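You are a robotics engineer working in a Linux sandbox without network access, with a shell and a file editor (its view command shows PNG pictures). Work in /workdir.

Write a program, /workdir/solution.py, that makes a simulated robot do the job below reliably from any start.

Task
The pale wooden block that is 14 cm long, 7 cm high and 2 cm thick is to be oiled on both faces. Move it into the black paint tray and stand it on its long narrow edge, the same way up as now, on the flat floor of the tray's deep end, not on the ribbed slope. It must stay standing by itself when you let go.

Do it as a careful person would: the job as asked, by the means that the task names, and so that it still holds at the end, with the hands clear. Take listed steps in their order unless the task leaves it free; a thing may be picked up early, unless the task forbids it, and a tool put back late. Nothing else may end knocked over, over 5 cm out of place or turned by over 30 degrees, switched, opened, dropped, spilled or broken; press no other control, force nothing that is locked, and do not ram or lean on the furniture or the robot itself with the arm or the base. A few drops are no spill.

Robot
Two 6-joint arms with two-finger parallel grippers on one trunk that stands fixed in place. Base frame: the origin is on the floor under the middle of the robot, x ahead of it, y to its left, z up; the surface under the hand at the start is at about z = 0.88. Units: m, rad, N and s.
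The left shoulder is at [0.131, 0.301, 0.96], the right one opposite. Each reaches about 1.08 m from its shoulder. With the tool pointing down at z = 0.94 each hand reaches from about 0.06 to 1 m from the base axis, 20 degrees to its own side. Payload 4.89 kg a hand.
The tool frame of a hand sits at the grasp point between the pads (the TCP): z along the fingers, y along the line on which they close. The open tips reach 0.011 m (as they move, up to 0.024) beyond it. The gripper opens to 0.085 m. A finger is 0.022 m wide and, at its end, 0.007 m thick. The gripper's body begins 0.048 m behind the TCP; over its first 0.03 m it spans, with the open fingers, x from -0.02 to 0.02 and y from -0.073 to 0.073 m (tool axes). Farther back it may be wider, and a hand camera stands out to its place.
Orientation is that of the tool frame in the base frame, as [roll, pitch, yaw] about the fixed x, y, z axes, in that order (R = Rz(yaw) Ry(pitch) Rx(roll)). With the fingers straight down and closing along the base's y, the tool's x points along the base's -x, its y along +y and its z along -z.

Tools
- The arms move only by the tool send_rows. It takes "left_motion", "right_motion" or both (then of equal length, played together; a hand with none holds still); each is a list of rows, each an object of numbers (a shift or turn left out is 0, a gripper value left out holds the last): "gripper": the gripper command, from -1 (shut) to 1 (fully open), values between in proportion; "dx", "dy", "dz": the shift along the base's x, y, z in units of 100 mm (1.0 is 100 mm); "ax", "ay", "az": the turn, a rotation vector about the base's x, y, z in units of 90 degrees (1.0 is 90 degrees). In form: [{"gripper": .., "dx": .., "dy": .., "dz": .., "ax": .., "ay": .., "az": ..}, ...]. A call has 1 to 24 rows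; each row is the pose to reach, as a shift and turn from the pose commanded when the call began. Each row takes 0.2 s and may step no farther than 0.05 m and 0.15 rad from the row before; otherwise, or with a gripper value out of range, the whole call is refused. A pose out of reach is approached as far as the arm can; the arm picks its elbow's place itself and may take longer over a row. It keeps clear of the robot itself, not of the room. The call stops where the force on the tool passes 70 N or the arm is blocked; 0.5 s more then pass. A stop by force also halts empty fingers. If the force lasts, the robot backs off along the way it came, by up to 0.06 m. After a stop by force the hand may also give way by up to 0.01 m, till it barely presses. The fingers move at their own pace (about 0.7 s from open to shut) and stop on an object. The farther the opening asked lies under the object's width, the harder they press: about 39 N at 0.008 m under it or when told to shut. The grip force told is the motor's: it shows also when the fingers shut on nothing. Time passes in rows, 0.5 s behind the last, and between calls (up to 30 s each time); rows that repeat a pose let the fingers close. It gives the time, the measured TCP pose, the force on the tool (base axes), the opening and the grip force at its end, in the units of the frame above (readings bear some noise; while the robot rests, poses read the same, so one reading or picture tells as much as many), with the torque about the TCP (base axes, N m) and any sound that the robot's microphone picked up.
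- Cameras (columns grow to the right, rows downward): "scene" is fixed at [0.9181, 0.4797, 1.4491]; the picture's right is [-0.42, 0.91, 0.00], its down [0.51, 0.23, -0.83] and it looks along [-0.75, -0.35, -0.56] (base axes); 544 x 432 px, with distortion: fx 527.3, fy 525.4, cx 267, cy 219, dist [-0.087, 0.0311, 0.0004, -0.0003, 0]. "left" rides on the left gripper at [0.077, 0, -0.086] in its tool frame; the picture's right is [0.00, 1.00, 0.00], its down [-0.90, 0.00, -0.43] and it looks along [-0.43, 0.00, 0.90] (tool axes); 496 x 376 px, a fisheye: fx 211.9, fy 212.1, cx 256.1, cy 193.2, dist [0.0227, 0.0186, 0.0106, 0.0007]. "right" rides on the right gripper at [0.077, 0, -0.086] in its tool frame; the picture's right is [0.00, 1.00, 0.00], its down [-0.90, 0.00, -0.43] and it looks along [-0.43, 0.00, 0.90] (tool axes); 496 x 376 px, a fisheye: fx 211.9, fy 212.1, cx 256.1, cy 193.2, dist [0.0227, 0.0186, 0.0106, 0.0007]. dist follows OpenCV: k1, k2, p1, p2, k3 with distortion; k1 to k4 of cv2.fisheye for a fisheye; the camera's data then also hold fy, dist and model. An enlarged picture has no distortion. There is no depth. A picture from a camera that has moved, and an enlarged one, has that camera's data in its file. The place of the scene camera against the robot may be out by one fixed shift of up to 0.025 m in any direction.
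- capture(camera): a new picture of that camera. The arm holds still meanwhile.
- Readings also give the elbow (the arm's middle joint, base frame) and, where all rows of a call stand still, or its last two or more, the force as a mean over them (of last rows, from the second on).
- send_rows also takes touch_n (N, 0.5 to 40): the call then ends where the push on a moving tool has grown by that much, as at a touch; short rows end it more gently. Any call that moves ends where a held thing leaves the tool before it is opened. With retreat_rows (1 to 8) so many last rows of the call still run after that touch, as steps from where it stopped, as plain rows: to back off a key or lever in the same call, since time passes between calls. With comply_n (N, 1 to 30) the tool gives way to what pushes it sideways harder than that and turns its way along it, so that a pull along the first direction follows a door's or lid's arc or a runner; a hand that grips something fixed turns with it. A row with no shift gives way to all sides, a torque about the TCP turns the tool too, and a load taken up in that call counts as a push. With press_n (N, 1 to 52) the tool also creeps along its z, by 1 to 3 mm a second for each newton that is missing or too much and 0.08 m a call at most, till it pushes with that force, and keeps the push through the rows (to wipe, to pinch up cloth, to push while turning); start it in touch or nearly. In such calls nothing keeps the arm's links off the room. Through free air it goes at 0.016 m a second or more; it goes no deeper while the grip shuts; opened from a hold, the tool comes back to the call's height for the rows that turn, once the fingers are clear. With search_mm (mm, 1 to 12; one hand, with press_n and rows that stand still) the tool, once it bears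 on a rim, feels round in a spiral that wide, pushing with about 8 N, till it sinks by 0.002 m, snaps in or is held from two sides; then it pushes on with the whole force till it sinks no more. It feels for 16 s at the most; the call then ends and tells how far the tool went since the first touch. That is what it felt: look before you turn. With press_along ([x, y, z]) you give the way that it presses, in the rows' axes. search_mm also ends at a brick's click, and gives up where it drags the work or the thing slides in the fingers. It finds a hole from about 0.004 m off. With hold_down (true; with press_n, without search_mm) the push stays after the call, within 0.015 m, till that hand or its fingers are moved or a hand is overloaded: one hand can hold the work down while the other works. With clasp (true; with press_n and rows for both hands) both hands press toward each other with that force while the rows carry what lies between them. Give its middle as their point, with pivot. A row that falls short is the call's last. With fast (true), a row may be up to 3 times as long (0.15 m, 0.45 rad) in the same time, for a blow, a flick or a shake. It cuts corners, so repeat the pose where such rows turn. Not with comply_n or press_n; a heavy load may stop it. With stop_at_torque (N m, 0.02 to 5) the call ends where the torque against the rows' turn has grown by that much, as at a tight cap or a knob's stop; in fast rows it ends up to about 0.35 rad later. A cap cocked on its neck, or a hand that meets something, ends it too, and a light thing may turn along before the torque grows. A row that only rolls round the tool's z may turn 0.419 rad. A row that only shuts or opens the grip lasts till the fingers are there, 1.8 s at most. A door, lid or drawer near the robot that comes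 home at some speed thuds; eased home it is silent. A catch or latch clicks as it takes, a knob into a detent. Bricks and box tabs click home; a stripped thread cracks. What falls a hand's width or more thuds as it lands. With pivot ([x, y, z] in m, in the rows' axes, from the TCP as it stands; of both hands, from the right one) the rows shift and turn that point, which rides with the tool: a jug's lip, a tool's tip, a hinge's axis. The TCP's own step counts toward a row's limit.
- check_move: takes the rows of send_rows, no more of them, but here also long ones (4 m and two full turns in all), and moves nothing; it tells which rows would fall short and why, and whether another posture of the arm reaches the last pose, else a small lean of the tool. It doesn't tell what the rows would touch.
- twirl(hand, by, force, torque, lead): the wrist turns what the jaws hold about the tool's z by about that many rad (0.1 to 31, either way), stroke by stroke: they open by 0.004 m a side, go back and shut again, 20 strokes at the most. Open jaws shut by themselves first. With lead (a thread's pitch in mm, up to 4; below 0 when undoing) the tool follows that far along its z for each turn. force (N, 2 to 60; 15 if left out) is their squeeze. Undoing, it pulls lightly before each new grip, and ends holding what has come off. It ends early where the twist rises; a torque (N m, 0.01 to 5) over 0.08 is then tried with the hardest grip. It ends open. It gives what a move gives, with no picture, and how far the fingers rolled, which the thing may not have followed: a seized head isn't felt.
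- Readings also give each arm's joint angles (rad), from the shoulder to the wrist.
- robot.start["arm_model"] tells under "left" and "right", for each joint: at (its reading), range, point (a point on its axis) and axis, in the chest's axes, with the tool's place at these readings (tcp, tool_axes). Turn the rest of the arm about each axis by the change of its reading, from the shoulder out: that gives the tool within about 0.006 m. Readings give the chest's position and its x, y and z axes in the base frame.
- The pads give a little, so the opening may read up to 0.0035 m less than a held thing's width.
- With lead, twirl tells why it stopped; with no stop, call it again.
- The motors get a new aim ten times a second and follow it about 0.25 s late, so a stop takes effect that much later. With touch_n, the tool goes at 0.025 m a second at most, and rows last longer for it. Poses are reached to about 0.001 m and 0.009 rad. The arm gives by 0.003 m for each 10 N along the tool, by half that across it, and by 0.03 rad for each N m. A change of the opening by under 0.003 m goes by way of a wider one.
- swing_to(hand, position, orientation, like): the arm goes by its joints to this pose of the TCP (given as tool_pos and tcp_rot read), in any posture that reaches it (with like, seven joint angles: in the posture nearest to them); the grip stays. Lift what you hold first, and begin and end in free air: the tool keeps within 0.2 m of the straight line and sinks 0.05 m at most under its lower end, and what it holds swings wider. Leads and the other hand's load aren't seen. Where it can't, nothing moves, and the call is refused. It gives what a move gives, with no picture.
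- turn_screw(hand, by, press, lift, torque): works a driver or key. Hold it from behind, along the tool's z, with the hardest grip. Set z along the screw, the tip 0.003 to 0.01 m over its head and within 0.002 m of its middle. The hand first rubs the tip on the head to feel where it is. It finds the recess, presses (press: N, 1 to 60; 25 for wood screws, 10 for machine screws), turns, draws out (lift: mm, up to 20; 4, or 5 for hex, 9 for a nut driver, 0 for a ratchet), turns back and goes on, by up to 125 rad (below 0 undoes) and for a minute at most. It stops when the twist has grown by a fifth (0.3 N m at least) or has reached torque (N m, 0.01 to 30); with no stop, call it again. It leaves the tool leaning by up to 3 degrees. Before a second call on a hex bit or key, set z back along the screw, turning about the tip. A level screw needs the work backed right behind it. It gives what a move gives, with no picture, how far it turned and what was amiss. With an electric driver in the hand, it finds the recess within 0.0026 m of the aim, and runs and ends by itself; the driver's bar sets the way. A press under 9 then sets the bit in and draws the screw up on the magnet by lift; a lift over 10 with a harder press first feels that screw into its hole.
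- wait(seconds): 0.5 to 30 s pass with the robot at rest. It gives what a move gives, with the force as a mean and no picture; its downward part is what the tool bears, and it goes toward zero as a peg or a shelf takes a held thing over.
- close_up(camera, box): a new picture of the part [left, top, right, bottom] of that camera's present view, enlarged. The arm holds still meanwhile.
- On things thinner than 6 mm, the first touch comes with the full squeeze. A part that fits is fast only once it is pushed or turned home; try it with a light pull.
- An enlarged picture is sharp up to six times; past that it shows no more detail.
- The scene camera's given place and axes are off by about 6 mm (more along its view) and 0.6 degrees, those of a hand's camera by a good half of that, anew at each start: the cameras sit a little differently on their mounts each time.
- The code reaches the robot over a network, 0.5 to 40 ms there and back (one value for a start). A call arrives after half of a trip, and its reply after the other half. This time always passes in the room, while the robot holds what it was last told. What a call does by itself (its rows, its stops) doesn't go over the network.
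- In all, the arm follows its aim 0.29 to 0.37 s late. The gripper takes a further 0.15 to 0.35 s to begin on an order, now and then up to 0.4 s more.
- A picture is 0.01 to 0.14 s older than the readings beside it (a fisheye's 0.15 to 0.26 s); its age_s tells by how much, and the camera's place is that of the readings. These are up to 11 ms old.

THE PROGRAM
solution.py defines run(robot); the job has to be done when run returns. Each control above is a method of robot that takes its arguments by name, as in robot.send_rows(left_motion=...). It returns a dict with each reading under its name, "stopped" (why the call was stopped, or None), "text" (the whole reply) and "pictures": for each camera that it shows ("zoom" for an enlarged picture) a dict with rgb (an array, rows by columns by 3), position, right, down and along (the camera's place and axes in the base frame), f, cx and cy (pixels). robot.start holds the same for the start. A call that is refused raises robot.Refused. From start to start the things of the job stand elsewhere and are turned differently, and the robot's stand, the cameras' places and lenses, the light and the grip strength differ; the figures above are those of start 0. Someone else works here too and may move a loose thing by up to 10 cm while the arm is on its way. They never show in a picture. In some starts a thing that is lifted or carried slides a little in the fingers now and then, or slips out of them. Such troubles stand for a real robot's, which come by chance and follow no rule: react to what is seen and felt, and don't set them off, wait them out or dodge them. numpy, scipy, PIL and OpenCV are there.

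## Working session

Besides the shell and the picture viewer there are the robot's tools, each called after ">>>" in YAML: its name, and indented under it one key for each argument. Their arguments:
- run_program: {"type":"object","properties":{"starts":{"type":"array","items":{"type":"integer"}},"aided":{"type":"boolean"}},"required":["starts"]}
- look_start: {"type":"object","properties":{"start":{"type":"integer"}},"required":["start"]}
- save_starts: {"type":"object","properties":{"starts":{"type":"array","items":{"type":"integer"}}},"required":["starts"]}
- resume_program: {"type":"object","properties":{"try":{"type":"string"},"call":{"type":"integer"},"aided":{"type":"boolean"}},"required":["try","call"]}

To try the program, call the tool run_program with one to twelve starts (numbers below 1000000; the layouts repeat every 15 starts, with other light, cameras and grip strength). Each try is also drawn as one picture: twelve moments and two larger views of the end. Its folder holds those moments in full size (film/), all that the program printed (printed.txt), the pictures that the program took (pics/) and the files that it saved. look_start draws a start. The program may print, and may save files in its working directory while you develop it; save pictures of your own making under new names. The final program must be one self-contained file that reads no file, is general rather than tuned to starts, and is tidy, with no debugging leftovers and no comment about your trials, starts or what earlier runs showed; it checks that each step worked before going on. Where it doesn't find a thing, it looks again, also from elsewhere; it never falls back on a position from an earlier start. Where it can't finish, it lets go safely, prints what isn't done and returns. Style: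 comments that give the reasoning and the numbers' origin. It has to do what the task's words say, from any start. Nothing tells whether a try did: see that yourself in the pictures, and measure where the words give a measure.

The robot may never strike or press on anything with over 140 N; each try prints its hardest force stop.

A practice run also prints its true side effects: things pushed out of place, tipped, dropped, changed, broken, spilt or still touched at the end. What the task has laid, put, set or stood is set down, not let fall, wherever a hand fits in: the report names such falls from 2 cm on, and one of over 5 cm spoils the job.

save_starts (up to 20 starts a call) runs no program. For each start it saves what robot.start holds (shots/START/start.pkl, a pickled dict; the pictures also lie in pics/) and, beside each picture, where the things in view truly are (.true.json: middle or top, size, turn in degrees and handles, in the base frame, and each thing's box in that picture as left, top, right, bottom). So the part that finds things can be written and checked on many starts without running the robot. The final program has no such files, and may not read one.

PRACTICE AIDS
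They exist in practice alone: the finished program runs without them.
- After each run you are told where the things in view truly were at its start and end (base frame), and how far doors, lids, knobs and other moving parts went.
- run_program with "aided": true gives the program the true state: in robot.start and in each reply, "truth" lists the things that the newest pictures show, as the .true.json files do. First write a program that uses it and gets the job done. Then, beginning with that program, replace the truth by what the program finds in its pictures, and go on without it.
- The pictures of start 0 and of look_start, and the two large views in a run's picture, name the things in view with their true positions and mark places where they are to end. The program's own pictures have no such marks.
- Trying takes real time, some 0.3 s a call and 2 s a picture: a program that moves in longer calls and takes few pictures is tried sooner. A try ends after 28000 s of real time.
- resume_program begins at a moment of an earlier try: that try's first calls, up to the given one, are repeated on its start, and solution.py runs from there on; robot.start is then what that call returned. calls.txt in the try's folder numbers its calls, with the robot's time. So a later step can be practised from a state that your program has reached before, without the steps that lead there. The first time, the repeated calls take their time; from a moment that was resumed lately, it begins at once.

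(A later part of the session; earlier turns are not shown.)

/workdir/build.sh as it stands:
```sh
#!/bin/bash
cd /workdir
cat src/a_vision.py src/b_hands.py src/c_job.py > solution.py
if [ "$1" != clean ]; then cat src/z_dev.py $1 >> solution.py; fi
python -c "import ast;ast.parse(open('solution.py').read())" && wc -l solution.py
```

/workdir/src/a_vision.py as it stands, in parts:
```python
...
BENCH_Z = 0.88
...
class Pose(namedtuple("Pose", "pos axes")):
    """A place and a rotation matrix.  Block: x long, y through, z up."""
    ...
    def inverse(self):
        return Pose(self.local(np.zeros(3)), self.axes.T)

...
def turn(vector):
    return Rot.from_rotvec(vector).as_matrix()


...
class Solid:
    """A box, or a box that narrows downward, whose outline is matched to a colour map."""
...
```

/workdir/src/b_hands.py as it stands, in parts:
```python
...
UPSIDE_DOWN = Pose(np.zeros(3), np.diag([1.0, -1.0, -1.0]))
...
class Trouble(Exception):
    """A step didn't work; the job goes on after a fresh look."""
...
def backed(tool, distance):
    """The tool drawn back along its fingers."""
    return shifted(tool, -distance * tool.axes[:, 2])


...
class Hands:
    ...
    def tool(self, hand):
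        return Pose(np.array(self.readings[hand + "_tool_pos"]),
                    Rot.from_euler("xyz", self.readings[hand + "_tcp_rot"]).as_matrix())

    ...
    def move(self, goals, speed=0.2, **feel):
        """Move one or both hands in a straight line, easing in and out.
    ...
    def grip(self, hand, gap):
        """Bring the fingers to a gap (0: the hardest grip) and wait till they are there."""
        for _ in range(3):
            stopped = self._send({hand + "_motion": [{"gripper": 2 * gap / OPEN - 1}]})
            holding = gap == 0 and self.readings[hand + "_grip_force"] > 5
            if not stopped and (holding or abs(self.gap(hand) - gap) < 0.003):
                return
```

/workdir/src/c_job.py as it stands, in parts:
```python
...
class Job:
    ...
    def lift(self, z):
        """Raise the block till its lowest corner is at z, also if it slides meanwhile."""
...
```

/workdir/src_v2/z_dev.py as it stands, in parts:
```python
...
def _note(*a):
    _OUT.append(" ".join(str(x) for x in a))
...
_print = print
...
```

```bash
cd /workdir && cat src/b_hands.py
```

```text
# ------------------------------------------------------------------ moving

SIDE = {"left": 1, "right": -1}
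OTHER = {"left": "right", "right": "left"}
DOWN = np.diag([-1.0, 1.0, -1.0])    # fingers down, closing along the base's y
HALF_TURN = Pose(np.zeros(3), turn(np.pi * UP))
UPSIDE_DOWN = Pose(np.zeros(3), np.diag([1.0, -1.0, -1.0]))
OPEN = 0.085


class Trouble(Exception):
    """A step didn't work; the job goes on after a fresh look."""


def pointing(pos, heading=0.0, lean=(0.0, 0.0, 0.0)):
    """A tool pose: fingers down, turned about the vertical, then leant (a rotation vector)."""
    return Pose(np.array(pos, float), turn(lean) @ turn(heading * UP) @ DOWN)


def shifted(pose, shift):
    return Pose(pose.pos + shift, pose.axes)


def backed(tool, distance):
    """The tool drawn back along its fingers."""
    return shifted(tool, -distance * tool.axes[:, 2])


def angle_between(a, b):
    return Rot.from_matrix(a.axes.T @ b.axes).magnitude()


class Hands:
    """Both arms: their readings, their cameras and smooth, checked moves."""

    def __init__(self, robot):
        self.robot = robot
        self.readings = dict(robot.start)
        chest = np.array(robot.start["chest position"])
        self.base = {hand: chest + robot.start["arm_model"][hand]["point"][0] for hand in SIDE}
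        self.cast = dict.fromkeys(SIDE)
        self.camera_fix = {hand: np.zeros(3) for hand in SIDE}    # in the tool frame
        self.overshoot = {}      # how far each hand went on after the block slipped out

    def tool(self, hand):
        return Pose(np.array(self.readings[hand + "_tool_pos"]),
                    Rot.from_euler("xyz", self.readings[hand + "_tcp_rot"]).as_matrix())

    def gap(self, hand):
        return self.readings[hand + "_finger_gap"]

    def look(self, hand):
        picture = dict(self.robot.capture(camera=hand)["pictures"][hand])
        tool = self.tool(hand)
        picture["position"] = picture["position"] + tool.axes @ self.camera_fix[hand]
        view = View(picture, tool, self.gap(hand), self.cast[hand])
        self.cast[hand] = view.cast
        return view

    def spare_reach(self, hand, pos):
        """How much farther out than pos the hand could go with its fingers down.

        From the arm model: 0.817 of upper arm and forearm (0.805 keeps the elbow
        bent), the wrist 0.242 above the TCP, 0.1 inward and 0.134 to the side.
        """
        x, y, z = pos - self.base[hand]
        return np.hypot(np.sqrt(0.805 ** 2 - (z + 0.242) ** 2) + 0.1, 0.134) - np.hypot(x, y)

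    def within_reach(self, hand, pos):
        """pos, drawn in toward the arm's base if it is too far out."""
        outward = unit((pos - self.base[hand]) * (1, 1, 0))
        return pos + outward * min(0.0, self.spare_reach(hand, np.array(pos, float)))

    def posture(self, hand, pose):
        """Split a tool pose into the lean, the arm's bearing and the wrist's twist from it."""
        x, y, _ = pose.pos - self.base[hand]
        bearing = np.arctan2(y, x) + SIDE[hand] * np.arcsin(min(1.0, 0.134 / np.hypot(x, y)))
        fingers = pose.axes[:, 2]
        lean = unit(np.cross(-UP, fingers)) * np.arccos(np.clip(-fingers[2], -1, 1))
        heading = Pose(pose.pos, turn(-lean) @ pose.axes @ DOWN).yaw
        return lean, bearing, wrap(heading - bearing)

    def twist(self, hand, pose):
        return self.posture(hand, pose)[2]

    def _path(self, hand, goal):
        """The pose at a share of the way, and the way's length and turn.

        The heading goes by way of the wrist's twist, so that it never has to
        cross the joint's stop at half a turn.
        """
        start = self.tool(hand)
        ends = [self.posture(hand, pose) for pose in (start, goal)]
        a, b = (np.r_[pose.pos, bearing + twist, lean]
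                for pose, (lean, bearing, twist) in zip((start, goal), ends))

        def pose_at(share):
            p = a + share * (b - a)
            return pointing(p[:3], p[3], p[4:])
        return pose_at, np.linalg.norm((b - a)[:3]), abs((b - a)[3]) + np.linalg.norm((b - a)[4:])

    def move(self, goals, speed=0.2, **feel):
        """Move one or both hands in a straight line, easing in and out.

        speed is the top speed in m/s; feel goes to send_rows.  With touch_n the move
        may end early at a touch and then returns True; any other stop is a Trouble.
        """
        paths = {hand: self._path(hand, goal) for hand, goal in goals.items()}
        starts = {hand: self.tool(hand).pos for hand in goals}
        # A row lasts 0.2 s and may turn 0.15 rad; three rows ease in and three out.
        steps = max(max(length / (0.2 * speed), angle / 0.12) for _, length, angle in paths.values())
        count = int(np.ceil(steps)) + 3
        pace = np.minimum(np.minimum(np.arange(1, count + 1), np.arange(count, 0, -1)), 4)
        shares = np.r_[0, np.cumsum(pace)] / pace.sum()
        self.overshoot = {}
        for first in range(0, count, 24):
            call = dict(feel)
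            for hand, (pose_at, _, _) in paths.items():
                origin = pose_at(shares[first])
                call[hand + "_motion"] = [self._row(origin, pose_at(share))
                                          for share in shares[first + 1:first + 25]]
            stopped = self._send(call)
            if stopped and "left the tool" in stopped:
                # A slip stops the arm about 3.5 rows late.
                for hand, start in starts.items():
                    gone = self.tool(hand).pos - start
                    late = 3.5 * paths[hand][1] * np.diff(shares).max()
                    self.overshoot[hand] = unit(gone) * min(np.linalg.norm(gone), late)
                raise Trouble("the block slipped out of the fingers")
            if stopped and "touch_n" in feel and "force" in stopped:
                return True
            if stopped:
                raise Trouble(stopped)
        for hand, goal in goals.items():
            if "press_n" not in feel and np.linalg.norm(self.tool(hand).pos - goal.pos) > 0.01:
                raise Trouble(f"the {hand} hand fell short of its goal")
        return False

    @staticmethod
    def _row(origin, pose):
        shift = (pose.pos - origin.pos) / 0.1
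        rotation = Rot.from_matrix(pose.axes @ origin.axes.T).as_rotvec() / (np.pi / 2)
        return dict(zip(("dx", "dy", "dz", "ax", "ay", "az"), map(float, np.r_[shift, rotation])))

    def _send(self, call):
        try:
            reply = self.robot.send_rows(**call)
        except self.robot.Refused as refusal:
            raise Trouble(f"a move was refused: {refusal}") from refusal
        self.readings.update(reply)
        return reply["stopped"]

    def grip(self, hand, gap):
        """Bring the fingers to a gap (0: the hardest grip) and wait till they are there."""
        for _ in range(3):
            stopped = self._send({hand + "_motion": [{"gripper": 2 * gap / OPEN - 1}]})
            holding = gap == 0 and self.readings[hand + "_grip_force"] > 5
            if not stopped and (holding or abs(self.gap(hand) - gap) < 0.003):
                return
```

```bash
cd /workdir && sed -n 1,290p src/c_job.py
```

```text
# ------------------------------------------------------------------ gripping

# pose: the tool in the block's frame; gap: the opening to come in with; width: what the
# fingers close on; feel: how much deeper they grope for the ground; cost: lowest is best.
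Grasp = namedtuple("Grasp", "pose gap width feel cost")
# The usual grip is across the thickness, the TCP 0.028 under the top: the whole pad
# bears, and the gripper's body stays 0.02 above the block and clear of the tray's rim.
TOP = Pose(np.array([0.0, 0.0, HEIGHT / 2 - 0.028]), DOWN)
NARROW = 0.045               # an opening that fits between the block and a wall


def grasps():
    """Ways to grip the block.  By an end or over a face, it has to be handed over afterward."""
    ways = [Grasp(shifted(TOP, (along, 0, up)), gap, THICK, 0.0, 10 * (abs(along) + up) + OPEN - gap)
            for along, up, gap in grid((0, -0.03, 0.03), (0, 0.018), (OPEN, NARROW))]
    end = Pose(np.array([LENGTH / 2 - 0.02, 0, 0]), turn((0, np.pi / 2, 0)) @ DOWN)
    ways.append(Grasp(end, NARROW, THICK, 0.0, 2.0))
    # Over a face the open tips reach 0.01 down its edges, off the middle to leave
    # room for the other hand.
    for along in (0.04, -0.04):
        face = Pose(np.array([along, THICK / 2 + 0.001, 0]), LAID_FLAT.T @ DOWN)
        ways.append(Grasp(face, OPEN, HEIGHT, 0.014, 2.0))
    return [way._replace(pose=pose) for way in ways
            for twin in (way.pose, HALF_TURN @ way.pose) for pose in (twin, twin @ HALF_TURN)]


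def clearance(tray, tool, gap):
    """The least height of the gripper over the bench and tray, were it 0.003 wider all round."""
    tip = 0.024 - 0.013 * (gap / OPEN) ** 2
    z = np.arange(tip, -0.08, -0.004)
    # Finger, knuckle and body, after the sizes given with the task.
    half_x, out = (np.interp(tip - z, (0.035, 0.047, 0.06), sizes) + 0.003
                   for sizes in ((0.011, 0.02, 0.02), (0.008, 0.025, 0.031)))
    shell = [np.c_[sx * half_x, sy * (gap / 2 + part * out), z]
             for sx, sy, part in grid((-1, 0, 1), (-1, 1), (0, 0.5, 1))]
    camera = grid((0.05, 0.075, 0.1), (-0.025, 0, 0.025), (-0.07,))
    points = tool.at(np.vstack(shell + [camera]))
    return np.min(points[:, 2] - ground(tray, points))


def squared(axes, direction):
    """The axes, turned so that the one nearest to a direction lies along it."""
    nearest = axes[:, np.argmax(np.abs(direction @ axes))]
    return Rot.align_vectors([direction], [nearest * np.sign(nearest @ direction)])[0].as_matrix() @ axes


def pinched(held):
    """The pads centre what they hold and square it to themselves."""
    return Pose(held.pos * (1, 0, 1), squared(held.axes, np.array([0.0, 1.0, 0.0])))


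def foot(block):
    return block.at(BLOCK.corners)[:, 2].min()


def tilt(block):
    return np.arccos(np.clip(block.axes[2, 2], -1, 1))


# ------------------------------------------------------------------ the job

CARRY_Z = RIM_Z + 0.025      # the block's foot passes the rim, even after a small slide
CARRY_SPEED = 0.08           # under half the 0.19 m/s that would tip it if it fell
TOUCH = 5                    # N; well over the sensor's noise and the block's 1.3 N
GOOD_BLOCK, GOOD_TRAY = 0.75, 0.5    # least share of the outline that must show
MEETING = np.array([0.52, 0.0, 1.08])    # for handing over: between the arms, above the tray's rim
ATTEMPTS = 15


class Job:
    def __init__(self, robot):
        self.hands = Hands(robot)
        self.tray = self.block = None
        self.overview = []       # the first pictures from high up
        self.holder = None       # the hand that has the block
        self.held = None         # the block's pose in that hand's tool frame

    def look(self, hand):
        view = self.hands.look(hand)
        view.tray = self.tray
        return view

    def travel(self, hand, goal, speed=0.2):
        """Move a hand while the other keeps 0.42 to its side, high up, and watches the tray."""
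        other = OTHER[hand]
        side = SIDE[other]
        y = side * (max(side * goal.pos[1], side * self.tray.pos[1]) + 0.42)
        post = pointing((np.clip(self.tray.pos[0], 0.45, 0.6), y, 1.2), 0.0, (-side * 0.45, 0, 0))
        self.hands.move({hand: goal, other: post}, speed)

    def nearer_hand(self, point):
        return max(SIDE, key=lambda hand: self.hands.spare_reach(hand, point))

    # ---- finding the tray

    def survey(self):
        """Pictures from high over the bench: first in front of the arms, then from elsewhere."""
        for x, left_y, right_y in ((0.48, 0.33, -0.1), (0.64, 0.15, -0.3), (0.45, 0.55, 0.1),
                                   (0.45, 0.0, -0.45)):
            self.hands.move({"left": pointing((x, left_y, 1.22)),
                             "right": pointing((x + 0.04, right_y, 1.22))})
            views = [self.look(hand) for hand in SIDE]
            self.overview = self.overview or views
            yield views

    def find_tray(self):
        places = places_around((0.55, 0), 0.35, 0.7, 0.012, [RIM_Z - TRAY_HEIGHT / 2])
        for views in self.survey():
            found, quality = TRAY.search(views, places, yaws(6), STANDING, 3)
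            if quality > GOOD_TRAY:
                self.tray = found
                if self.find_deep_end():
                    return
                self.tray = None
        raise Trouble("the tray and its deep end weren't made out")

    def find_deep_end(self):
        """Look straight down into the tray: the ribs make the slope the rougher end."""
        hand = self.nearer_hand(self.tray.pos)
        for ahead, z in ((0.04, 1.2), (0.0, 1.16), (0.08, 1.14)):
            x, y, _ = self.tray.pos
            self.travel(hand, pointing(self.hands.within_reach(hand, (x + ahead, y, z))))
            views = [self.look(h) for h in (hand, OTHER[hand])]
            evidence = ribbing(views[0], self.tray) if self.track_tray(views, 90) else 0.0
            # The ribs give about 1.6.
            if abs(evidence) > 0.5:
                self.tray = self.tray if evidence > 0 else self.tray @ HALF_TURN
                return True
        return False

    def track_tray(self, views, degrees=30):
        """Find the tray again; somebody may have moved it by 0.1 and turned it a little.

        Half hidden by an arm, it would fit crosswise too, hence the limit on the turn.
        """
        found, quality = TRAY.search(views, places_around(self.tray.pos, 0.132, 0.132, 0.012, self.tray.pos[2:]),
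                                     yaws(6, degrees) @ self.tray.axes, STANDING, 3)
        if quality > GOOD_TRAY:
            self.tray = found
            for view in views:
                view.tray = found
        return quality > GOOD_TRAY

    # ---- finding the block

    def find_block(self):
        """Look closely where it was last known to be, then wherever the survey suggests."""
        if self.block is not None and self.inspect(self.block.pos):
            return
        ways = [(HEIGHT, yaws(10), STANDING)]
        if self.block is not None:
            ways.append((THICK, yaws(10) @ LAID_FLAT, (0.02, 0, 0.02, 0, 0.2, 0)))
        for views in self.survey():
            for height, turns, freedom in ways:
                # Farther than 0.35 from a camera, the fisheye shows too little to go by.
                places = places_around((0.55, 0), 0.35, 0.85, 0.008, [BENCH_Z + height / 2])
                off = np.min([np.linalg.norm((places - view.pos)[:, :2], axis=1) for view in views], axis=0)
                found, quality = BLOCK.search(views, places[off < 0.35], turns, freedom)
                if quality > 0.6 and self.inspect(found.pos):
                    return
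        raise Trouble("the block wasn't found")

    def inspect(self, point):
        """Look for the block within 0.15 of a point, from two sides or, unless it stands, three."""
        hand, views = self.nearer_hand(point), []
        for ahead, aside, z in ((0.06, 0.07, 1.16), (0.06, -0.07, 1.16), (0.15, 0.0, 1.12)):
            self.travel(hand, pointing(self.hands.within_reach(hand, (point[0] + ahead, point[1] + aside, z))))
            views.append(self.look(hand))
            if len(views) == 1:
                continue
            if inward(self.tray, point) > -0.1:
                self.track_tray(views)
            if len(views) == 2:
                found, quality = BLOCK.search(views, places_around(
                    point, 0.15, 0.15, 0.006, [BENCH_Z + HEIGHT / 2]), yaws(6), (0.02, 0.02, 0.01, 0, 0, 0.2))
                good = quality > 0.9
            else:
                found, quality = BLOCK.search(views, places_around(
                    point, 0.15, 0.15, 0.01, np.arange(0.89, 0.975, 0.01)), attitudes(), FREE, 10)
                good = quality > GOOD_BLOCK
            if good:
                self.block = self.settled(self.same_way_up(found), views)
                self.correct_top(views)
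                return True
        return False

    def same_way_up(self, found):
        """Both long edges have the same shape, so guess the top from the block's last pose.

        It is the edge nearer to where the top was.  If the block has toppled, its
        middle has gone about 0.045 toward the top; that is weighed against 0.025.
        """
        toward = UP
        if self.block is not None:
            top = self.block.axes[:, 2]
            toward = 0.025 * top + (found.pos - self.block.pos) * (1, 1, 0) * max(top[2], 0)
        return found if found.axes[:, 2] @ toward > 0 else found @ UPSIDE_DOWN

    def correct_top(self, views):
        """A fallen block may have tumbled, so its grain overrules that guess; True if it did."""
        wrong = tilt(self.block) > 0.3 and sum(grain(view, self.block) for view in views) < 0
        if wrong:
            self.block = self.block @ UPSIDE_DOWN
        return wrong

    def settled(self, found, views):
        """Let a fit come to rest on the bench or tray, as pictures tell height and tilt poorly.

        Of the tilts within 0.36 rad, the one with the lowest middle is the resting one.  If that
        is over 0.015 off in height or fits the pictures worse, the block is propped up as found.
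        """
        level = squared(found.axes, UP)
        tilts = np.arange(-33, 34) * 0.04
        axes = turn(grid(tilts, tilts, (0,))) @ level
        axes = axes[Rot.from_matrix(axes @ found.axes.T).magnitude() < 0.36]
        # Its sides are drawn in by 0.004, lest that much error hang it on a wall.
        half = np.array([LENGTH, THICK, HEIGHT]) / 2 - 0.004 * (1 - np.abs(level[2]))
        points = grid(np.linspace(-1, 1, 21), (-1, 1), np.linspace(-1, 1, 9)) * half @ axes.transpose(0, 2, 1)
        heights = np.max(ground(self.tray, found.pos + points) - points[..., 2], axis=1)
        rest = Pose(np.r_[found.pos[:2], heights.min()], axes[heights.argmin()])
        shown = BLOCK.refine(views, Pose(found.pos, rest.axes), SHIFTING)
        fits = BLOCK.quality(views, shown) > BLOCK.quality(views, found) - 0.1
        return rest if fits and abs(rest.pos[2] - found.pos[2]) < 0.015 else found

    def measure(self, view):
        """Measure the resting block anew; somebody may have shifted or turned it."""
        freedom = np.r_[0.012, 0.012, 0.012, 0.01 + 0.2 * np.abs(self.block.axes[2])]
        found, quality = BLOCK.search([view], places_around(
            self.block.pos, 0.13, 0.13, 0.005, self.block.pos[2:]),
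            yaws(6) @ self.block.axes, freedom, 4)
        if quality < GOOD_BLOCK:
            raise Trouble("the block isn't where it was")
        self.block = self.settled(found, [view])
        self.correct_top([view])

    # ---- picking up

    def choose_grasp(self):
        """The best hand and grasp for the block as it lies, and whether the fingers have room."""
        options = []
        for hand, grasp in itertools.product(SIDE, grasps()):
            tool = self.block @ grasp.pose
            lean, _, twist = self.hands.posture(hand, tool)
            reach = min(self.hands.spare_reach(hand, backed(tool, back).pos) for back in (0, 0.14))
            # Held over a face, the top edge has to come round to the other hand
            # without the wrist meeting its stop at 3.05 rad.
            wrong_way_round = grasp.pose.axes[2, 1] * SIDE[hand] > 0.5
            if np.linalg.norm(lean) > 0.8 or abs(twist) > 2.8 or reach < 0 or wrong_way_round:
                continue
            room = clearance(self.tray, tool, grasp.gap)
            placer = hand if grasp.cost < 1 else OTHER[hand]
            cost = grasp.cost + 0.02 * abs(twist) - 0.3 * reach + (self.goal(placer) is None) - 20 * min(room, 0.01)
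            options.append((room < 0, cost, hand, grasp))
        if not options:
            raise Trouble("no hand can get at the block")
        cramped, _, hand, grasp = min(options, key=lambda option: option[:2])
        return hand, grasp, not cramped

    def close_in(self):
        """Come over the block in two stages, measuring it at each, till it is seen to stay put."""
        for _ in range(5):
            hand, grasp, roomy = self.choose_grasp()
            for extra in (0.07, 0.0):
                before = self.block
                self.travel(hand, self.poised(grasp, extra))
                self.measure(self.look(hand))
                if np.linalg.norm(self.block.pos - before.pos) > 0.02 or angle_between(self.block, before) > 0.15:
                    break
            else:
                return hand, grasp, roomy
        raise Trouble("the block doesn't stay put")

    def poised(self, grasp, extra=0.0):
        """The tool 0.06 or more short of a grasp, and high enough to pass over the rim."""
        tool = self.block @ grasp.pose
        return backed(tool, max(0.06, RIM_Z + 0.04 - tool.pos[2]) + extra)

    def pick(self):
        hands = self.hands
        hand, grasp, roomy = self.close_in()
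        if not roomy and self.drag_clear(hand):
            self.find_block()
            hand, grasp, _ = self.close_in()
        tool = self.block @ grasp.pose
        hands.grip(hand, grasp.gap)
        hands.move({hand: self.poised(grasp)})
        if hands.move({hand: backed(tool, -grasp.feel)}, 0.025, touch_n=TOUCH):
            if tool.local(hands.tool(hand).pos)[2] < -0.005:
```

```bash
cd /workdir && sed -n 291,560p src/c_job.py
```

```text
                raise Trouble("the fingers met something on the way down")
            # The tips stand on the ground, and come 0.005 forward as they close.
            hands.move({hand: backed(hands.tool(hand), 0.006)})
        self.take_hold(hand, grasp.width)
        self.calibrate_camera()

    def drag_clear(self, hand):
        """Slide the block away from the tray's wall with shut fingers, to make room for them."""
        x, y, _ = self.tray.local(self.block.pos)
        inside = inward(self.tray, self.block.pos) > 0
        # In the deep end, the open gripper fits over the block between x = -0.09 and -0.08.
        clear = (np.clip(x, -0.083, 0.08), np.clip(y, -0.02, 0.02)) if inside else (1.2 * x, 1.2 * y)
        shift = self.tray.axes @ np.r_[np.subtract(clear, (x, y)), 0]
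        if np.linalg.norm(shift) < 0.006:
            return False
        hands = self.hands
        heading = Pose(self.block.pos, hands.tool(hand).axes @ DOWN).yaw
        over = pointing(np.r_[self.block.pos[:2], max(hands.tool(hand).pos[2], RIM_Z + 0.05)], heading)
        hands.move({hand: over})
        hands.grip(hand, 0)
        if hands.move({hand: Pose(self.block.pos + 0.02 * UP, over.axes)}, 0.025, touch_n=3):
            hands.move({hand: shifted(hands.tool(hand), shift)}, 0.02, press_n=4)
        self.clear_hands()
        return True

    def take_hold(self, hand, width):
        self.hands.grip(hand, 0)
        if abs(self.hands.gap(hand) - width) > 0.005:
            raise Trouble("the fingers didn't close on the block")
        tool = self.hands.tool(hand)
        self.holder, self.held = hand, pinched(tool.inverse() @ self.block)
        self.block = tool @ self.held

    def calibrate_camera(self):
        """Newly gripped, the block is at a known depth and midway between the pads.

        What the picture says otherwise is the error of the camera's mount; only
        the place along the block is taken from the picture.
        """
        hand, tool = self.holder, self.hands.tool(self.holder)
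        slides = self.block.pos + np.arange(-0.06, 0.061, 0.004)[:, None] * tool.axes[:, 0]
        seen, quality = BLOCK.search([self.look(hand)], slides, self.block.axes[None], SHIFTING, 2)
        if quality > 0.85:
            error = tool.local(seen.pos) - self.held.pos
            if np.abs(error[1:]).max() < 0.015:
                self.hands.camera_fix[hand] -= error * (0, 1, 1)
                self.held = shifted(self.held, error * (1, 0, 0))

    # ---- carrying

    def track_held(self, view, good=0.85):
        """Measure how the block sits in the fingers; it can slide and swing between the pads.

        Seen edge-on, a block swung far over looks much like an upright one.  So
        the nearest guesses go first, and only fits near the last pose count.
        """
        if not self.still_held():
            raise Trouble("the block slipped out of the fingers")
        tool = self.hands.tool(self.holder)
        self.block = tool @ self.held
        freedom = np.ravel(((0.02, 0.003, 0.02), (0.005, 0.2, 0.01)) @ np.abs(self.held.axes))
        for sink, swing, slide in grid((0, 0.012, 0.024), (0, -0.25, 0.25), (0, -0.012, 0.012)):
            found = tool @ Pose(np.array([slide, 0, sink]), turn((0, swing, 0))) @ self.held
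            for _ in range(2):
                found = BLOCK.refine([view], found, freedom)
            if (BLOCK.quality([view], found) > good and angle_between(found, self.block) < 0.6
                    and np.linalg.norm(found.pos - self.block.pos) < 0.035):
                self.held = pinched(tool.inverse() @ found)
                self.block = tool @ self.held
                return

    def still_held(self):
        return self.hands.gap(self.holder) > THICK - 0.006

    def lift(self, z):
        """Raise the block till its lowest corner is at z, also if it slides meanwhile."""
        hands, hand = self.hands, self.holder
        for _ in range(3):
            rise = z - foot(hands.tool(hand) @ self.held)
            if rise < 0.005:
                return
            hands.move({hand: shifted(hands.tool(hand), rise * UP)}, CARRY_SPEED)
            self.track_held(self.look(hand))

    def hand_over(self):
        """Let the other hand take the block by its top, the two leaning 45 degrees toward each other."""
        hands, giver, taker, side = self.hands, self.holder, OTHER[self.holder], SIDE[self.holder]
        self.lift(MEETING[2] - LENGTH / 2)
        given = self.held.inverse()
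        # 0.065 between the two grips lets one gripper's body pass the other's knuckles.
        grasp = shifted(TOP, (given.pos[0] - np.copysign(0.065, given.pos[0]), 0, 0))
        a, b = given.axes[:, 2], grasp.axes[:, 2]
        axes = Rot.align_vectors([-UP, (0, side, 0)], [unit(a + b), unit(b - a)])[0].as_matrix()
        self.travel(giver, Pose(MEETING, axes) @ given, CARRY_SPEED)
        self.block = hands.tool(giver) @ self.held
        # The grain may be on the face that lay underneath: look at it level, from 0.22 away.
        hands.move({taker: pointing(MEETING + (0.04, -side * 0.14, -0.03), 0.0, (side * 1.15, 0, 0))})
        if self.correct_top([self.look(taker)]):
            self.held = self.held @ UPSIDE_DOWN
            raise Trouble("the block was picked up the wrong way round")
        grasp = min((grasp, grasp @ HALF_TURN), key=lambda pose: abs(hands.twist(taker, self.block @ pose)))
        hands.grip(taker, NARROW)
        hands.move({taker: backed(self.block @ grasp, 0.1)})
        # The taker has the better view, though the giver's finger hides a third of the outline.
        self.track_held(self.look(taker), 0.55)
        tool = self.block @ grasp
        hands.move({taker: backed(tool, 0.06)})
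        if hands.move({taker: tool}, 0.025, touch_n=TOUCH):
            raise Trouble("the hands met as the block was handed over")
        self.take_hold(taker, THICK)
        self.withdraw(giver)
        self.calibrate_camera()

    # ---- setting down

    def goal(self, hand):
        """The block's pose in the middle of the flat floor, or up to 0.02 nearer for a long reach."""
        for off in (0.0, 0.01, 0.02):
            side = np.sign(self.tray.local(self.hands.base[hand])[1])
            x, y, _ = self.tray.at((np.mean(FLOOR_X), side * off, 0))
            if self.hands.spare_reach(hand, np.array([x, y, CARRY_Z + 0.045])) > 0:
                return Pose(np.array([x, y, FLOOR_Z + HEIGHT / 2]), self.tray.axes @ turn(np.pi / 2 * UP))
        return None

    def in_deep_end(self, block, margin=0.0):
        x, y, _ = self.tray.local(block.at(BLOCK.corners)).T
        return (x.min() > FLOOR_X[0] - margin and x.max() < FLOOR_X[1] + margin
                and np.abs(y).max() < FLOOR_HALF_WIDTH + margin)

    def tool_for(self, target):
        """The holder's pose that puts the block at target, whichever way round is the smaller turn."""
        hands, hand = self.hands, self.holder
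        if tilt(Pose(np.zeros(3), DOWN @ self.held.axes)) > 0.5:
            raise Trouble("the block has swung too far in the fingers")
        now = hands.twist(hand, hands.tool(hand))
        poses = [pose @ self.held.inverse() for pose in (target, target @ HALF_TURN)]
        # The wrist turns 3.05 rad each way; 2.6 leaves room for corrections.
        return min((pose for pose in poses if abs(hands.twist(hand, pose)) < 2.6),
                   key=lambda pose: abs(hands.twist(hand, pose) - now))

    def place(self):
        """Carry the block over the deep end, lower it to 0.018 over the floor, and set it down.

        The tray and the grip are checked after each move, and the next goes by that.
        """
        hands, hand = self.hands, self.holder
        for _ in range(8):
            goal = self.goal(hand)
            if goal is None:
                raise Trouble(f"the deep end is out of the {hand} hand's reach")
            inside = self.in_deep_end(self.block, 0.005)
            height = FLOOR_Z + 0.018 if inside else CARRY_Z
            self.lift(height)
            target = self.tool_for(shifted(goal, (height - FLOOR_Z) * UP))
            if not inside:
                self.travel(hand, target, CARRY_SPEED)
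            elif hands.move({hand: target}, 0.025, touch_n=TOUCH):
                self.lift(CARRY_Z)
            views = [self.look(h) for h in (hand, OTHER[hand])]
            self.track_held(views[0])
            if not self.track_tray(views):
                self.tray = None
                raise Trouble("the tray isn't where it was")
            if inside and self.in_deep_end(self.block) and foot(self.block) < FLOOR_Z + 0.03 and self.set_down():
                return
        raise Trouble("the block couldn't be brought down on the tray's floor")

    def set_down(self):
        """Lower the block, levelled, till it is felt to bear on the floor; only then let go."""
        hands, hand = self.hands, self.holder
        sunk = Pose(np.r_[self.block.pos[:2], FLOOR_Z + HEIGHT / 2 - 0.015], turn(self.block.yaw * UP))
        touched = hands.move({hand: self.tool_for(sunk)}, 0.015, touch_n=TOUCH)
        self.track_held(self.look(hand))
        # Off level by 0.09 rad, the block's middle has 0.006 left to sink.
        if not touched or abs(foot(self.block) - FLOOR_Z) > 0.012 or tilt(self.block) > 0.09:
            return False
        self.withdraw(hand)
        self.block = Pose(np.r_[self.block.pos[:2], FLOOR_Z + HEIGHT / 2], turn(self.block.yaw * UP))
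        return True

    def withdraw(self, hand):
        """Open only as far as clears the block, for a wall may be near, and back out."""
        hands = self.hands
        hands.grip(hand, min(OPEN, hands.gap(hand) + 0.02))
        if hand == self.holder:
            self.holder = None
        hands.move({hand: backed(hands.tool(hand), 0.12)}, 0.1)
        hands.grip(hand, OPEN)

    def check_result(self, hand):
        """With the fingers clear, the block has to be seen standing on the flat floor."""
        views = [self.look(h) for h in (hand, OTHER[hand])]
        self.track_tray(views)
        seen = BLOCK.refine(views[:1], self.block, (0.01, 0.01, 0.004, 0, 0.05, 0.1))
        if not (BLOCK.quality(views[:1], seen) > GOOD_BLOCK and self.in_deep_end(seen, 0.005)
                and np.linalg.norm(seen.pos - self.block.pos) < 0.025 and tilt(seen) < 0.1):
            raise Trouble("the block isn't seen standing in the deep end")

    # ---- after a trouble

    def clear_hands(self):
        """Note where a lost block fell, and bring the empty hands up and open."""
        hands = self.hands
        if self.holder and not self.still_held():
            self.block = shifted(hands.tool(self.holder) @ self.held, -hands.overshoot.get(self.holder, np.zeros(3)))
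            self.holder = None
        for hand in SIDE:
            if hand != self.holder and (hands.tool(hand).pos[2] < 1.04 or hands.gap(hand) < OPEN - 0.005):
                self.withdraw(hand)

    def free_spot(self):
        """A patch of bare bench near the block, within both hands' reach if there is one."""
        spots = places_around((0.5, 0.0), 0.2, 0.5, 0.02, [BENCH_Z])
        patches = spots[:, None] + places_around((0, 0), 0.1, 0.06, 0.01, [0])
        bare = np.any([np.logical_and(*view.sample(view.bare, patches)) for view in self.overview], axis=0)
        if self.tray is not None:
            bare &= inward(self.tray, patches) < -0.02

        def cost(i):
            short = {hand: max(0, -self.hands.spare_reach(hand, spots[i] + 0.19 * UP)) for hand in SIDE}
            return (np.linalg.norm(spots[i] - self.block.pos) + 30 * (1 - bare[i].mean())
                    + 100 * short[self.holder] + 10 * short[OTHER[self.holder]])
        return spots[min(range(len(spots)), key=cost)]

    def park(self):
        """Put the block down on the bench by touch, for a fresh grip or for the other hand."""
        hands, hand = self.hands, self.holder
        self.lift(CARRY_Z + 0.01)
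        spot, height = self.free_spot(), hands.tool(hand).pos[2]
        hands.move({hand: pointing(np.r_[spot[:2], height]),
                    OTHER[hand]: pointing((0.45, spot[1] - 0.45 * SIDE[hand], 1.2))}, CARRY_SPEED)
        hands.move({hand: pointing(spot + 0.01 * UP)}, 0.025, touch_n=TOUCH)
        self.block = hands.tool(hand) @ self.held
        self.withdraw(hand)

    # ---- all in order

    def attempt(self):
        if self.holder:
            self.park()
        if self.tray is None:
            self.find_tray()
        self.find_block()
        self.pick()
        if self.held.axes[2, 2] > -0.7:
            self.hand_over()
        hand = self.holder
        self.place()
        self.check_result(hand)


def run(robot):
    job = Job(robot)
    for _ in range(ATTEMPTS):
        try:
            job.clear_hands()
            job.attempt()
        except Trouble as trouble:
            print(f"Setback: {trouble}.")
        else:
            print("Done: the block stands on the floor of the tray's deep end.")
            return
    try:
        job.clear_hands()
        if job.holder:
            job.park()
    except Trouble as trouble:
        print(f"The hands couldn't be cleared: {trouble}.")
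    print("Not done: the block doesn't stand in the tray's deep end.")
```

```bash
cd /workdir && cat src/z_dev.py dev_topple.py dev_inject.py show.sh; ls runs
```

```text
# ---- development wrapper
import pickle as _pickle, sys as _sys, traceback as _tb, time as _time
_run = run
_LOG = []
_OUT = []
_TRUTH = {}
def _note(*a):
    _OUT.append(" ".join(str(x) for x in a))
def _rec(tag, rep):
    t = rep.get("truth")
    if t:
        for x in (t["things"] if isinstance(t, dict) else t):
            _TRUTH[x["name"] + ("top" if "top" in x else "")] = x
    _LOG.append((tag, dict(rep)))
def _tr():
    return " ".join(f"{k[:5]}:{_TRUTH[k]['centre']},{_TRUTH[k]['yaw']},t{_TRUTH[k].get('tilt')}" for k in ("maple offcut", "paint tray") if k in _TRUTH)
class _Spy:
    def __init__(s, r):
        s._r = r; s.start = r.start; s.Refused = r.Refused; _rec("start", r.start); s.n = 0
    def __getattr__(s, name):
        def f(**kw):
            rep = getattr(s._r, name)(**kw); s.n += 1
            tag = "/".join(fr.name for fr in _tb.extract_stack() if fr.name not in ("f", "run", "_run", "attempt", "<module>", "_send", "<listcomp>", "w") and fr.filename == _tb.extract_stack()[-1].filename)
            _rec(tag, rep)
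            if name == "capture":
                _note(s.n, "  cap", kw["camera"], _tr())
            else:
                hs = [h for h in SIDE if h + "_motion" in kw] or list(SIDE)
                extra = [l[:110] for l in rep["text"].split("\n") if not l.startswith(("left", "right", "chest", "t:"))]
                _note(s.n, rep.get("t"), tag, *[f"{h[0]}{rep[h + '_tool_pos']} F{rep[h + '_wrist_force']} g{rep[h + '_finger_gap']}" for h in hs if h + "_tool_pos" in rep], *extra)
            return rep
        return f
def _fmt(p):
    return None if p is None else f"{np.round(p.pos, 4).tolist()} yaw {np.degrees(p.yaw):.1f} up {np.round(p.axes[:, 2], 2).tolist()}"
_search = Solid.search
def w(self, *a, **k):
    t = _time.process_time(); r = _search(self, *a, **k)
    _note("      search", self.colour, _fmt(r[0]), "q", round(float(r[1]), 2), f"{_time.process_time() - t:.1f}s")
    return r
Solid.search = w
_th = Job.track_held
def w(self, *a, **k):
    r = _th(self, *a, **k)
    _note("      held", np.round(self.held.pos, 4).tolist(), "up", np.round(self.held.axes[:, 2], 3).tolist(), "block", _fmt(self.block))
    return r
Job.track_held = w
_cg = Job.choose_grasp
def w(self):
    h, g, roomy = _cg(self)
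    _note("      grasp", h, np.round(g.pose.pos, 3).tolist(), "gap", g.gap, "w", g.width, "room", round(float(clearance(self.tray, self.block @ g.pose, g.gap)), 4), "block", _fmt(self.block), "local", np.round(self.tray.local(self.block.pos), 3).tolist())
    return h, g, roomy
Job.choose_grasp = w
_rb = ribbing
def ribbing(*a):
    r = _rb(*a); _note("      ribbing", round(float(r), 2)); return r
_print = print
def print(*a):
    _note("PRINT", *a); _print(*a)
def run(robot):
    try:
        _run(_Spy(robot))
        _print("TRUTH", _tr())
    finally:
        _pickle.dump(_LOG, open("log.pkl", "wb")); open("out.txt", "w").write("\n".join(_OUT) + "\n")

# ---- development only: lay the block over once, to practise the handover
_rng = np.random.default_rng()
_left = [1]
_pl = Job.place
def w(self):
    if _left[0]:
        _left[0] = 0; hands, hand = self.hands, self.holder
        self.lift(BENCH_Z + 0.03)
        way = _rng.choice((-1, 1))
        tipped = Pose(self.block.pos, turn(0.6 * way * self.block.axes[:, 0]) @ self.block.axes)
        hands.move({hand: tipped @ self.held.inverse()})
        _note("INJECT topple", way)
        hands.grip(hand, 0.06)
        hands.move({hand: backed(hands.tool(hand), 0.12)})
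        self.holder = None; self.block = tipped
        raise Trouble("laid over on purpose")
    return _pl(self)
Job.place = w
_q = Solid.quality
def w(self, views, pose):
    r = _q(self, views, pose)
    if _tb.extract_stack()[-2].name == "track_held": _note("        tq", round(float(r), 2))
    return r
Solid.quality = w

# ---- development only: let the block go on the way over the tray
import os as _os
_rng = np.random.default_rng(int(_os.environ.get("SEED", 0)) or None)
_DROPS = [1]
_JOB = []
_init = Job.__init__
def w(self, *a):
    _init(self, *a); _JOB.append(self)
Job.__init__ = w
_send0 = Hands._send
_at = [None]
def _send(self, call):
    job = _JOB[-1]; h = job.holder
    if _DROPS[0] and h and len(call) == 2 and "touch_n" not in call and job.goal(h) is not None:
        tool = self.tool(h); goal = job.goal(h).pos
        rows = call[h + "_motion"]
        P = np.array([tool.pos + 0.1 * np.array([r["dx"], r["dy"], r["dz"]]) for r in rows])
        left = np.linalg.norm((P - goal)[:, :2], axis=1)
        if _at[0] is None:
            line = goal + unit((tool.pos - goal) * (1, 1, 0)) * np.arange(0, 0.5, 0.005)[:, None]
            loc = np.abs(job.tray.local(line))
            entry = 0.005 * np.sum((loc[:, 0] < 0.17 + 0.04) & (loc[:, 1] < 0.14 + 0.04))
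            _at[0] = _rng.uniform(0.02, entry)
        hit = np.nonzero(left < _at[0])[0]
        if len(hit):
            k = hit[0]; _DROPS[0] -= 1; _at[0] = None
            _note("INJECT at", np.round(P[k], 3), "tray-local", np.round(job.tray.local(P[k]), 3))
            for key in call:
                call[key] = (call[key] + [dict(call[key][-1]) for _ in range(4)])[:min(k + 5, 24)]
            call[h + "_motion"][k]["gripper"] = -0.35
            _send0(self, call); _send0(self, {h + "_motion": [{"gripper": -1.0}]})
            return "the held thing left the tool"
    return _send0(self, call)
Hands._send = _send
#!/bin/bash
# compact call log from the first setback on
sed -n "/${2:-INJECT}/,\$p" $1/out.txt | grep -v "cap right\|search black\|/grip " | sed -E 's/ paint:.*//; s/; the commanded pose.*//; s/stopped in row/STOP/; s/the force on the tool changed by as much as was asked/touch/; s/ r\[.*g0.08[0-9]*( |$)/ /; s/([0-9]\.[0-9]{3})[0-9]/\1/g; s/find_block\///; s/\/move//' | cut -c1-190
002_start0
002_start5
003_start1
003_start10
003_start11
003_start12
003_start13
003_start2
003_start3
003_start4
003_start6
003_start7
003_start8
003_start9
004_start0
007_start13
007_start45
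007_start5
008_start13
008_start45
008_start5
009_start100
009_start101
009_start102
009_start103
009_start104
009_start105
009_start106
009_start107
009_start108
009_start109
009_start110
009_start111
010_start106
010_start109
011_start120
011_start121
011_start122
011_start123
011_start124
011_start125
011_start126
011_start127
011_start128
011_start129
011_start130
011_start131
012_start135
012_start137
012_start141
012_start146
013_start150
013_start155
013_start156
013_start157
013_start160
013_start161
013_start163
013_start164
014_start165
014_start166
014_start167
014_start168
014_start169
014_start170
014_start171
014_start172
015_start173
015_start174
015_start175
015_start176
015_start177
015_start178
016_start179
016_start180
016_start181
016_start182
```

```bash
cd /workdir && cat > dev_topple2.py <<'EOF'

# ---- development only: lay the block over once, and spoil the guess of its top
_rng = np.random.default_rng()
_left = [1]
_flip = [1]
_pl = Job.place
def w(self):
    if _left[0]:
        _left[0] = 0; hands, hand = self.hands, self.holder
        self.lift(BENCH_Z + 0.03)
        way = _rng.choice((-1, 1))
        tipped = Pose(self.block.pos, turn(0.6 * way * self.block.axes[:, 0]) @ self.block.axes)
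        hands.move({hand: tipped @ self.held.inverse()})
        _note("INJECT topple", way)
        hands.grip(hand, 0.06)
        hands.move({hand: backed(hands.tool(hand), 0.12)})
        self.holder = None; self.block = tipped
        raise Trouble("laid over on purpose")
    return _pl(self)
Job.place = w
_sw = Job.same_way_up
def w(self, found):
    r = _sw(self, found)
    if not _left[0] and _flip[0] and abs(r.axes[2, 2]) < 0.5:
        _flip[0] = 0
        _note("      FLIPPED guess"); _print("FLIPPED guess")
        return r @ UPSIDE_DOWN
    return r
Job.same_way_up = w
_gr = grain
def grain(view, block):
    r = _gr(view, block); _note("      grain", r); return r
_q = Solid.quality
def w(self, views, pose):
    r = _q(self, views, pose)
    if _tb.extract_stack()[-2].name == "track_held": _note("        tq", round(float(r), 2))
    return r
Solid.quality = w
EOF
./build.sh dev_topple2.py
```

```text
1177 solution.py
```

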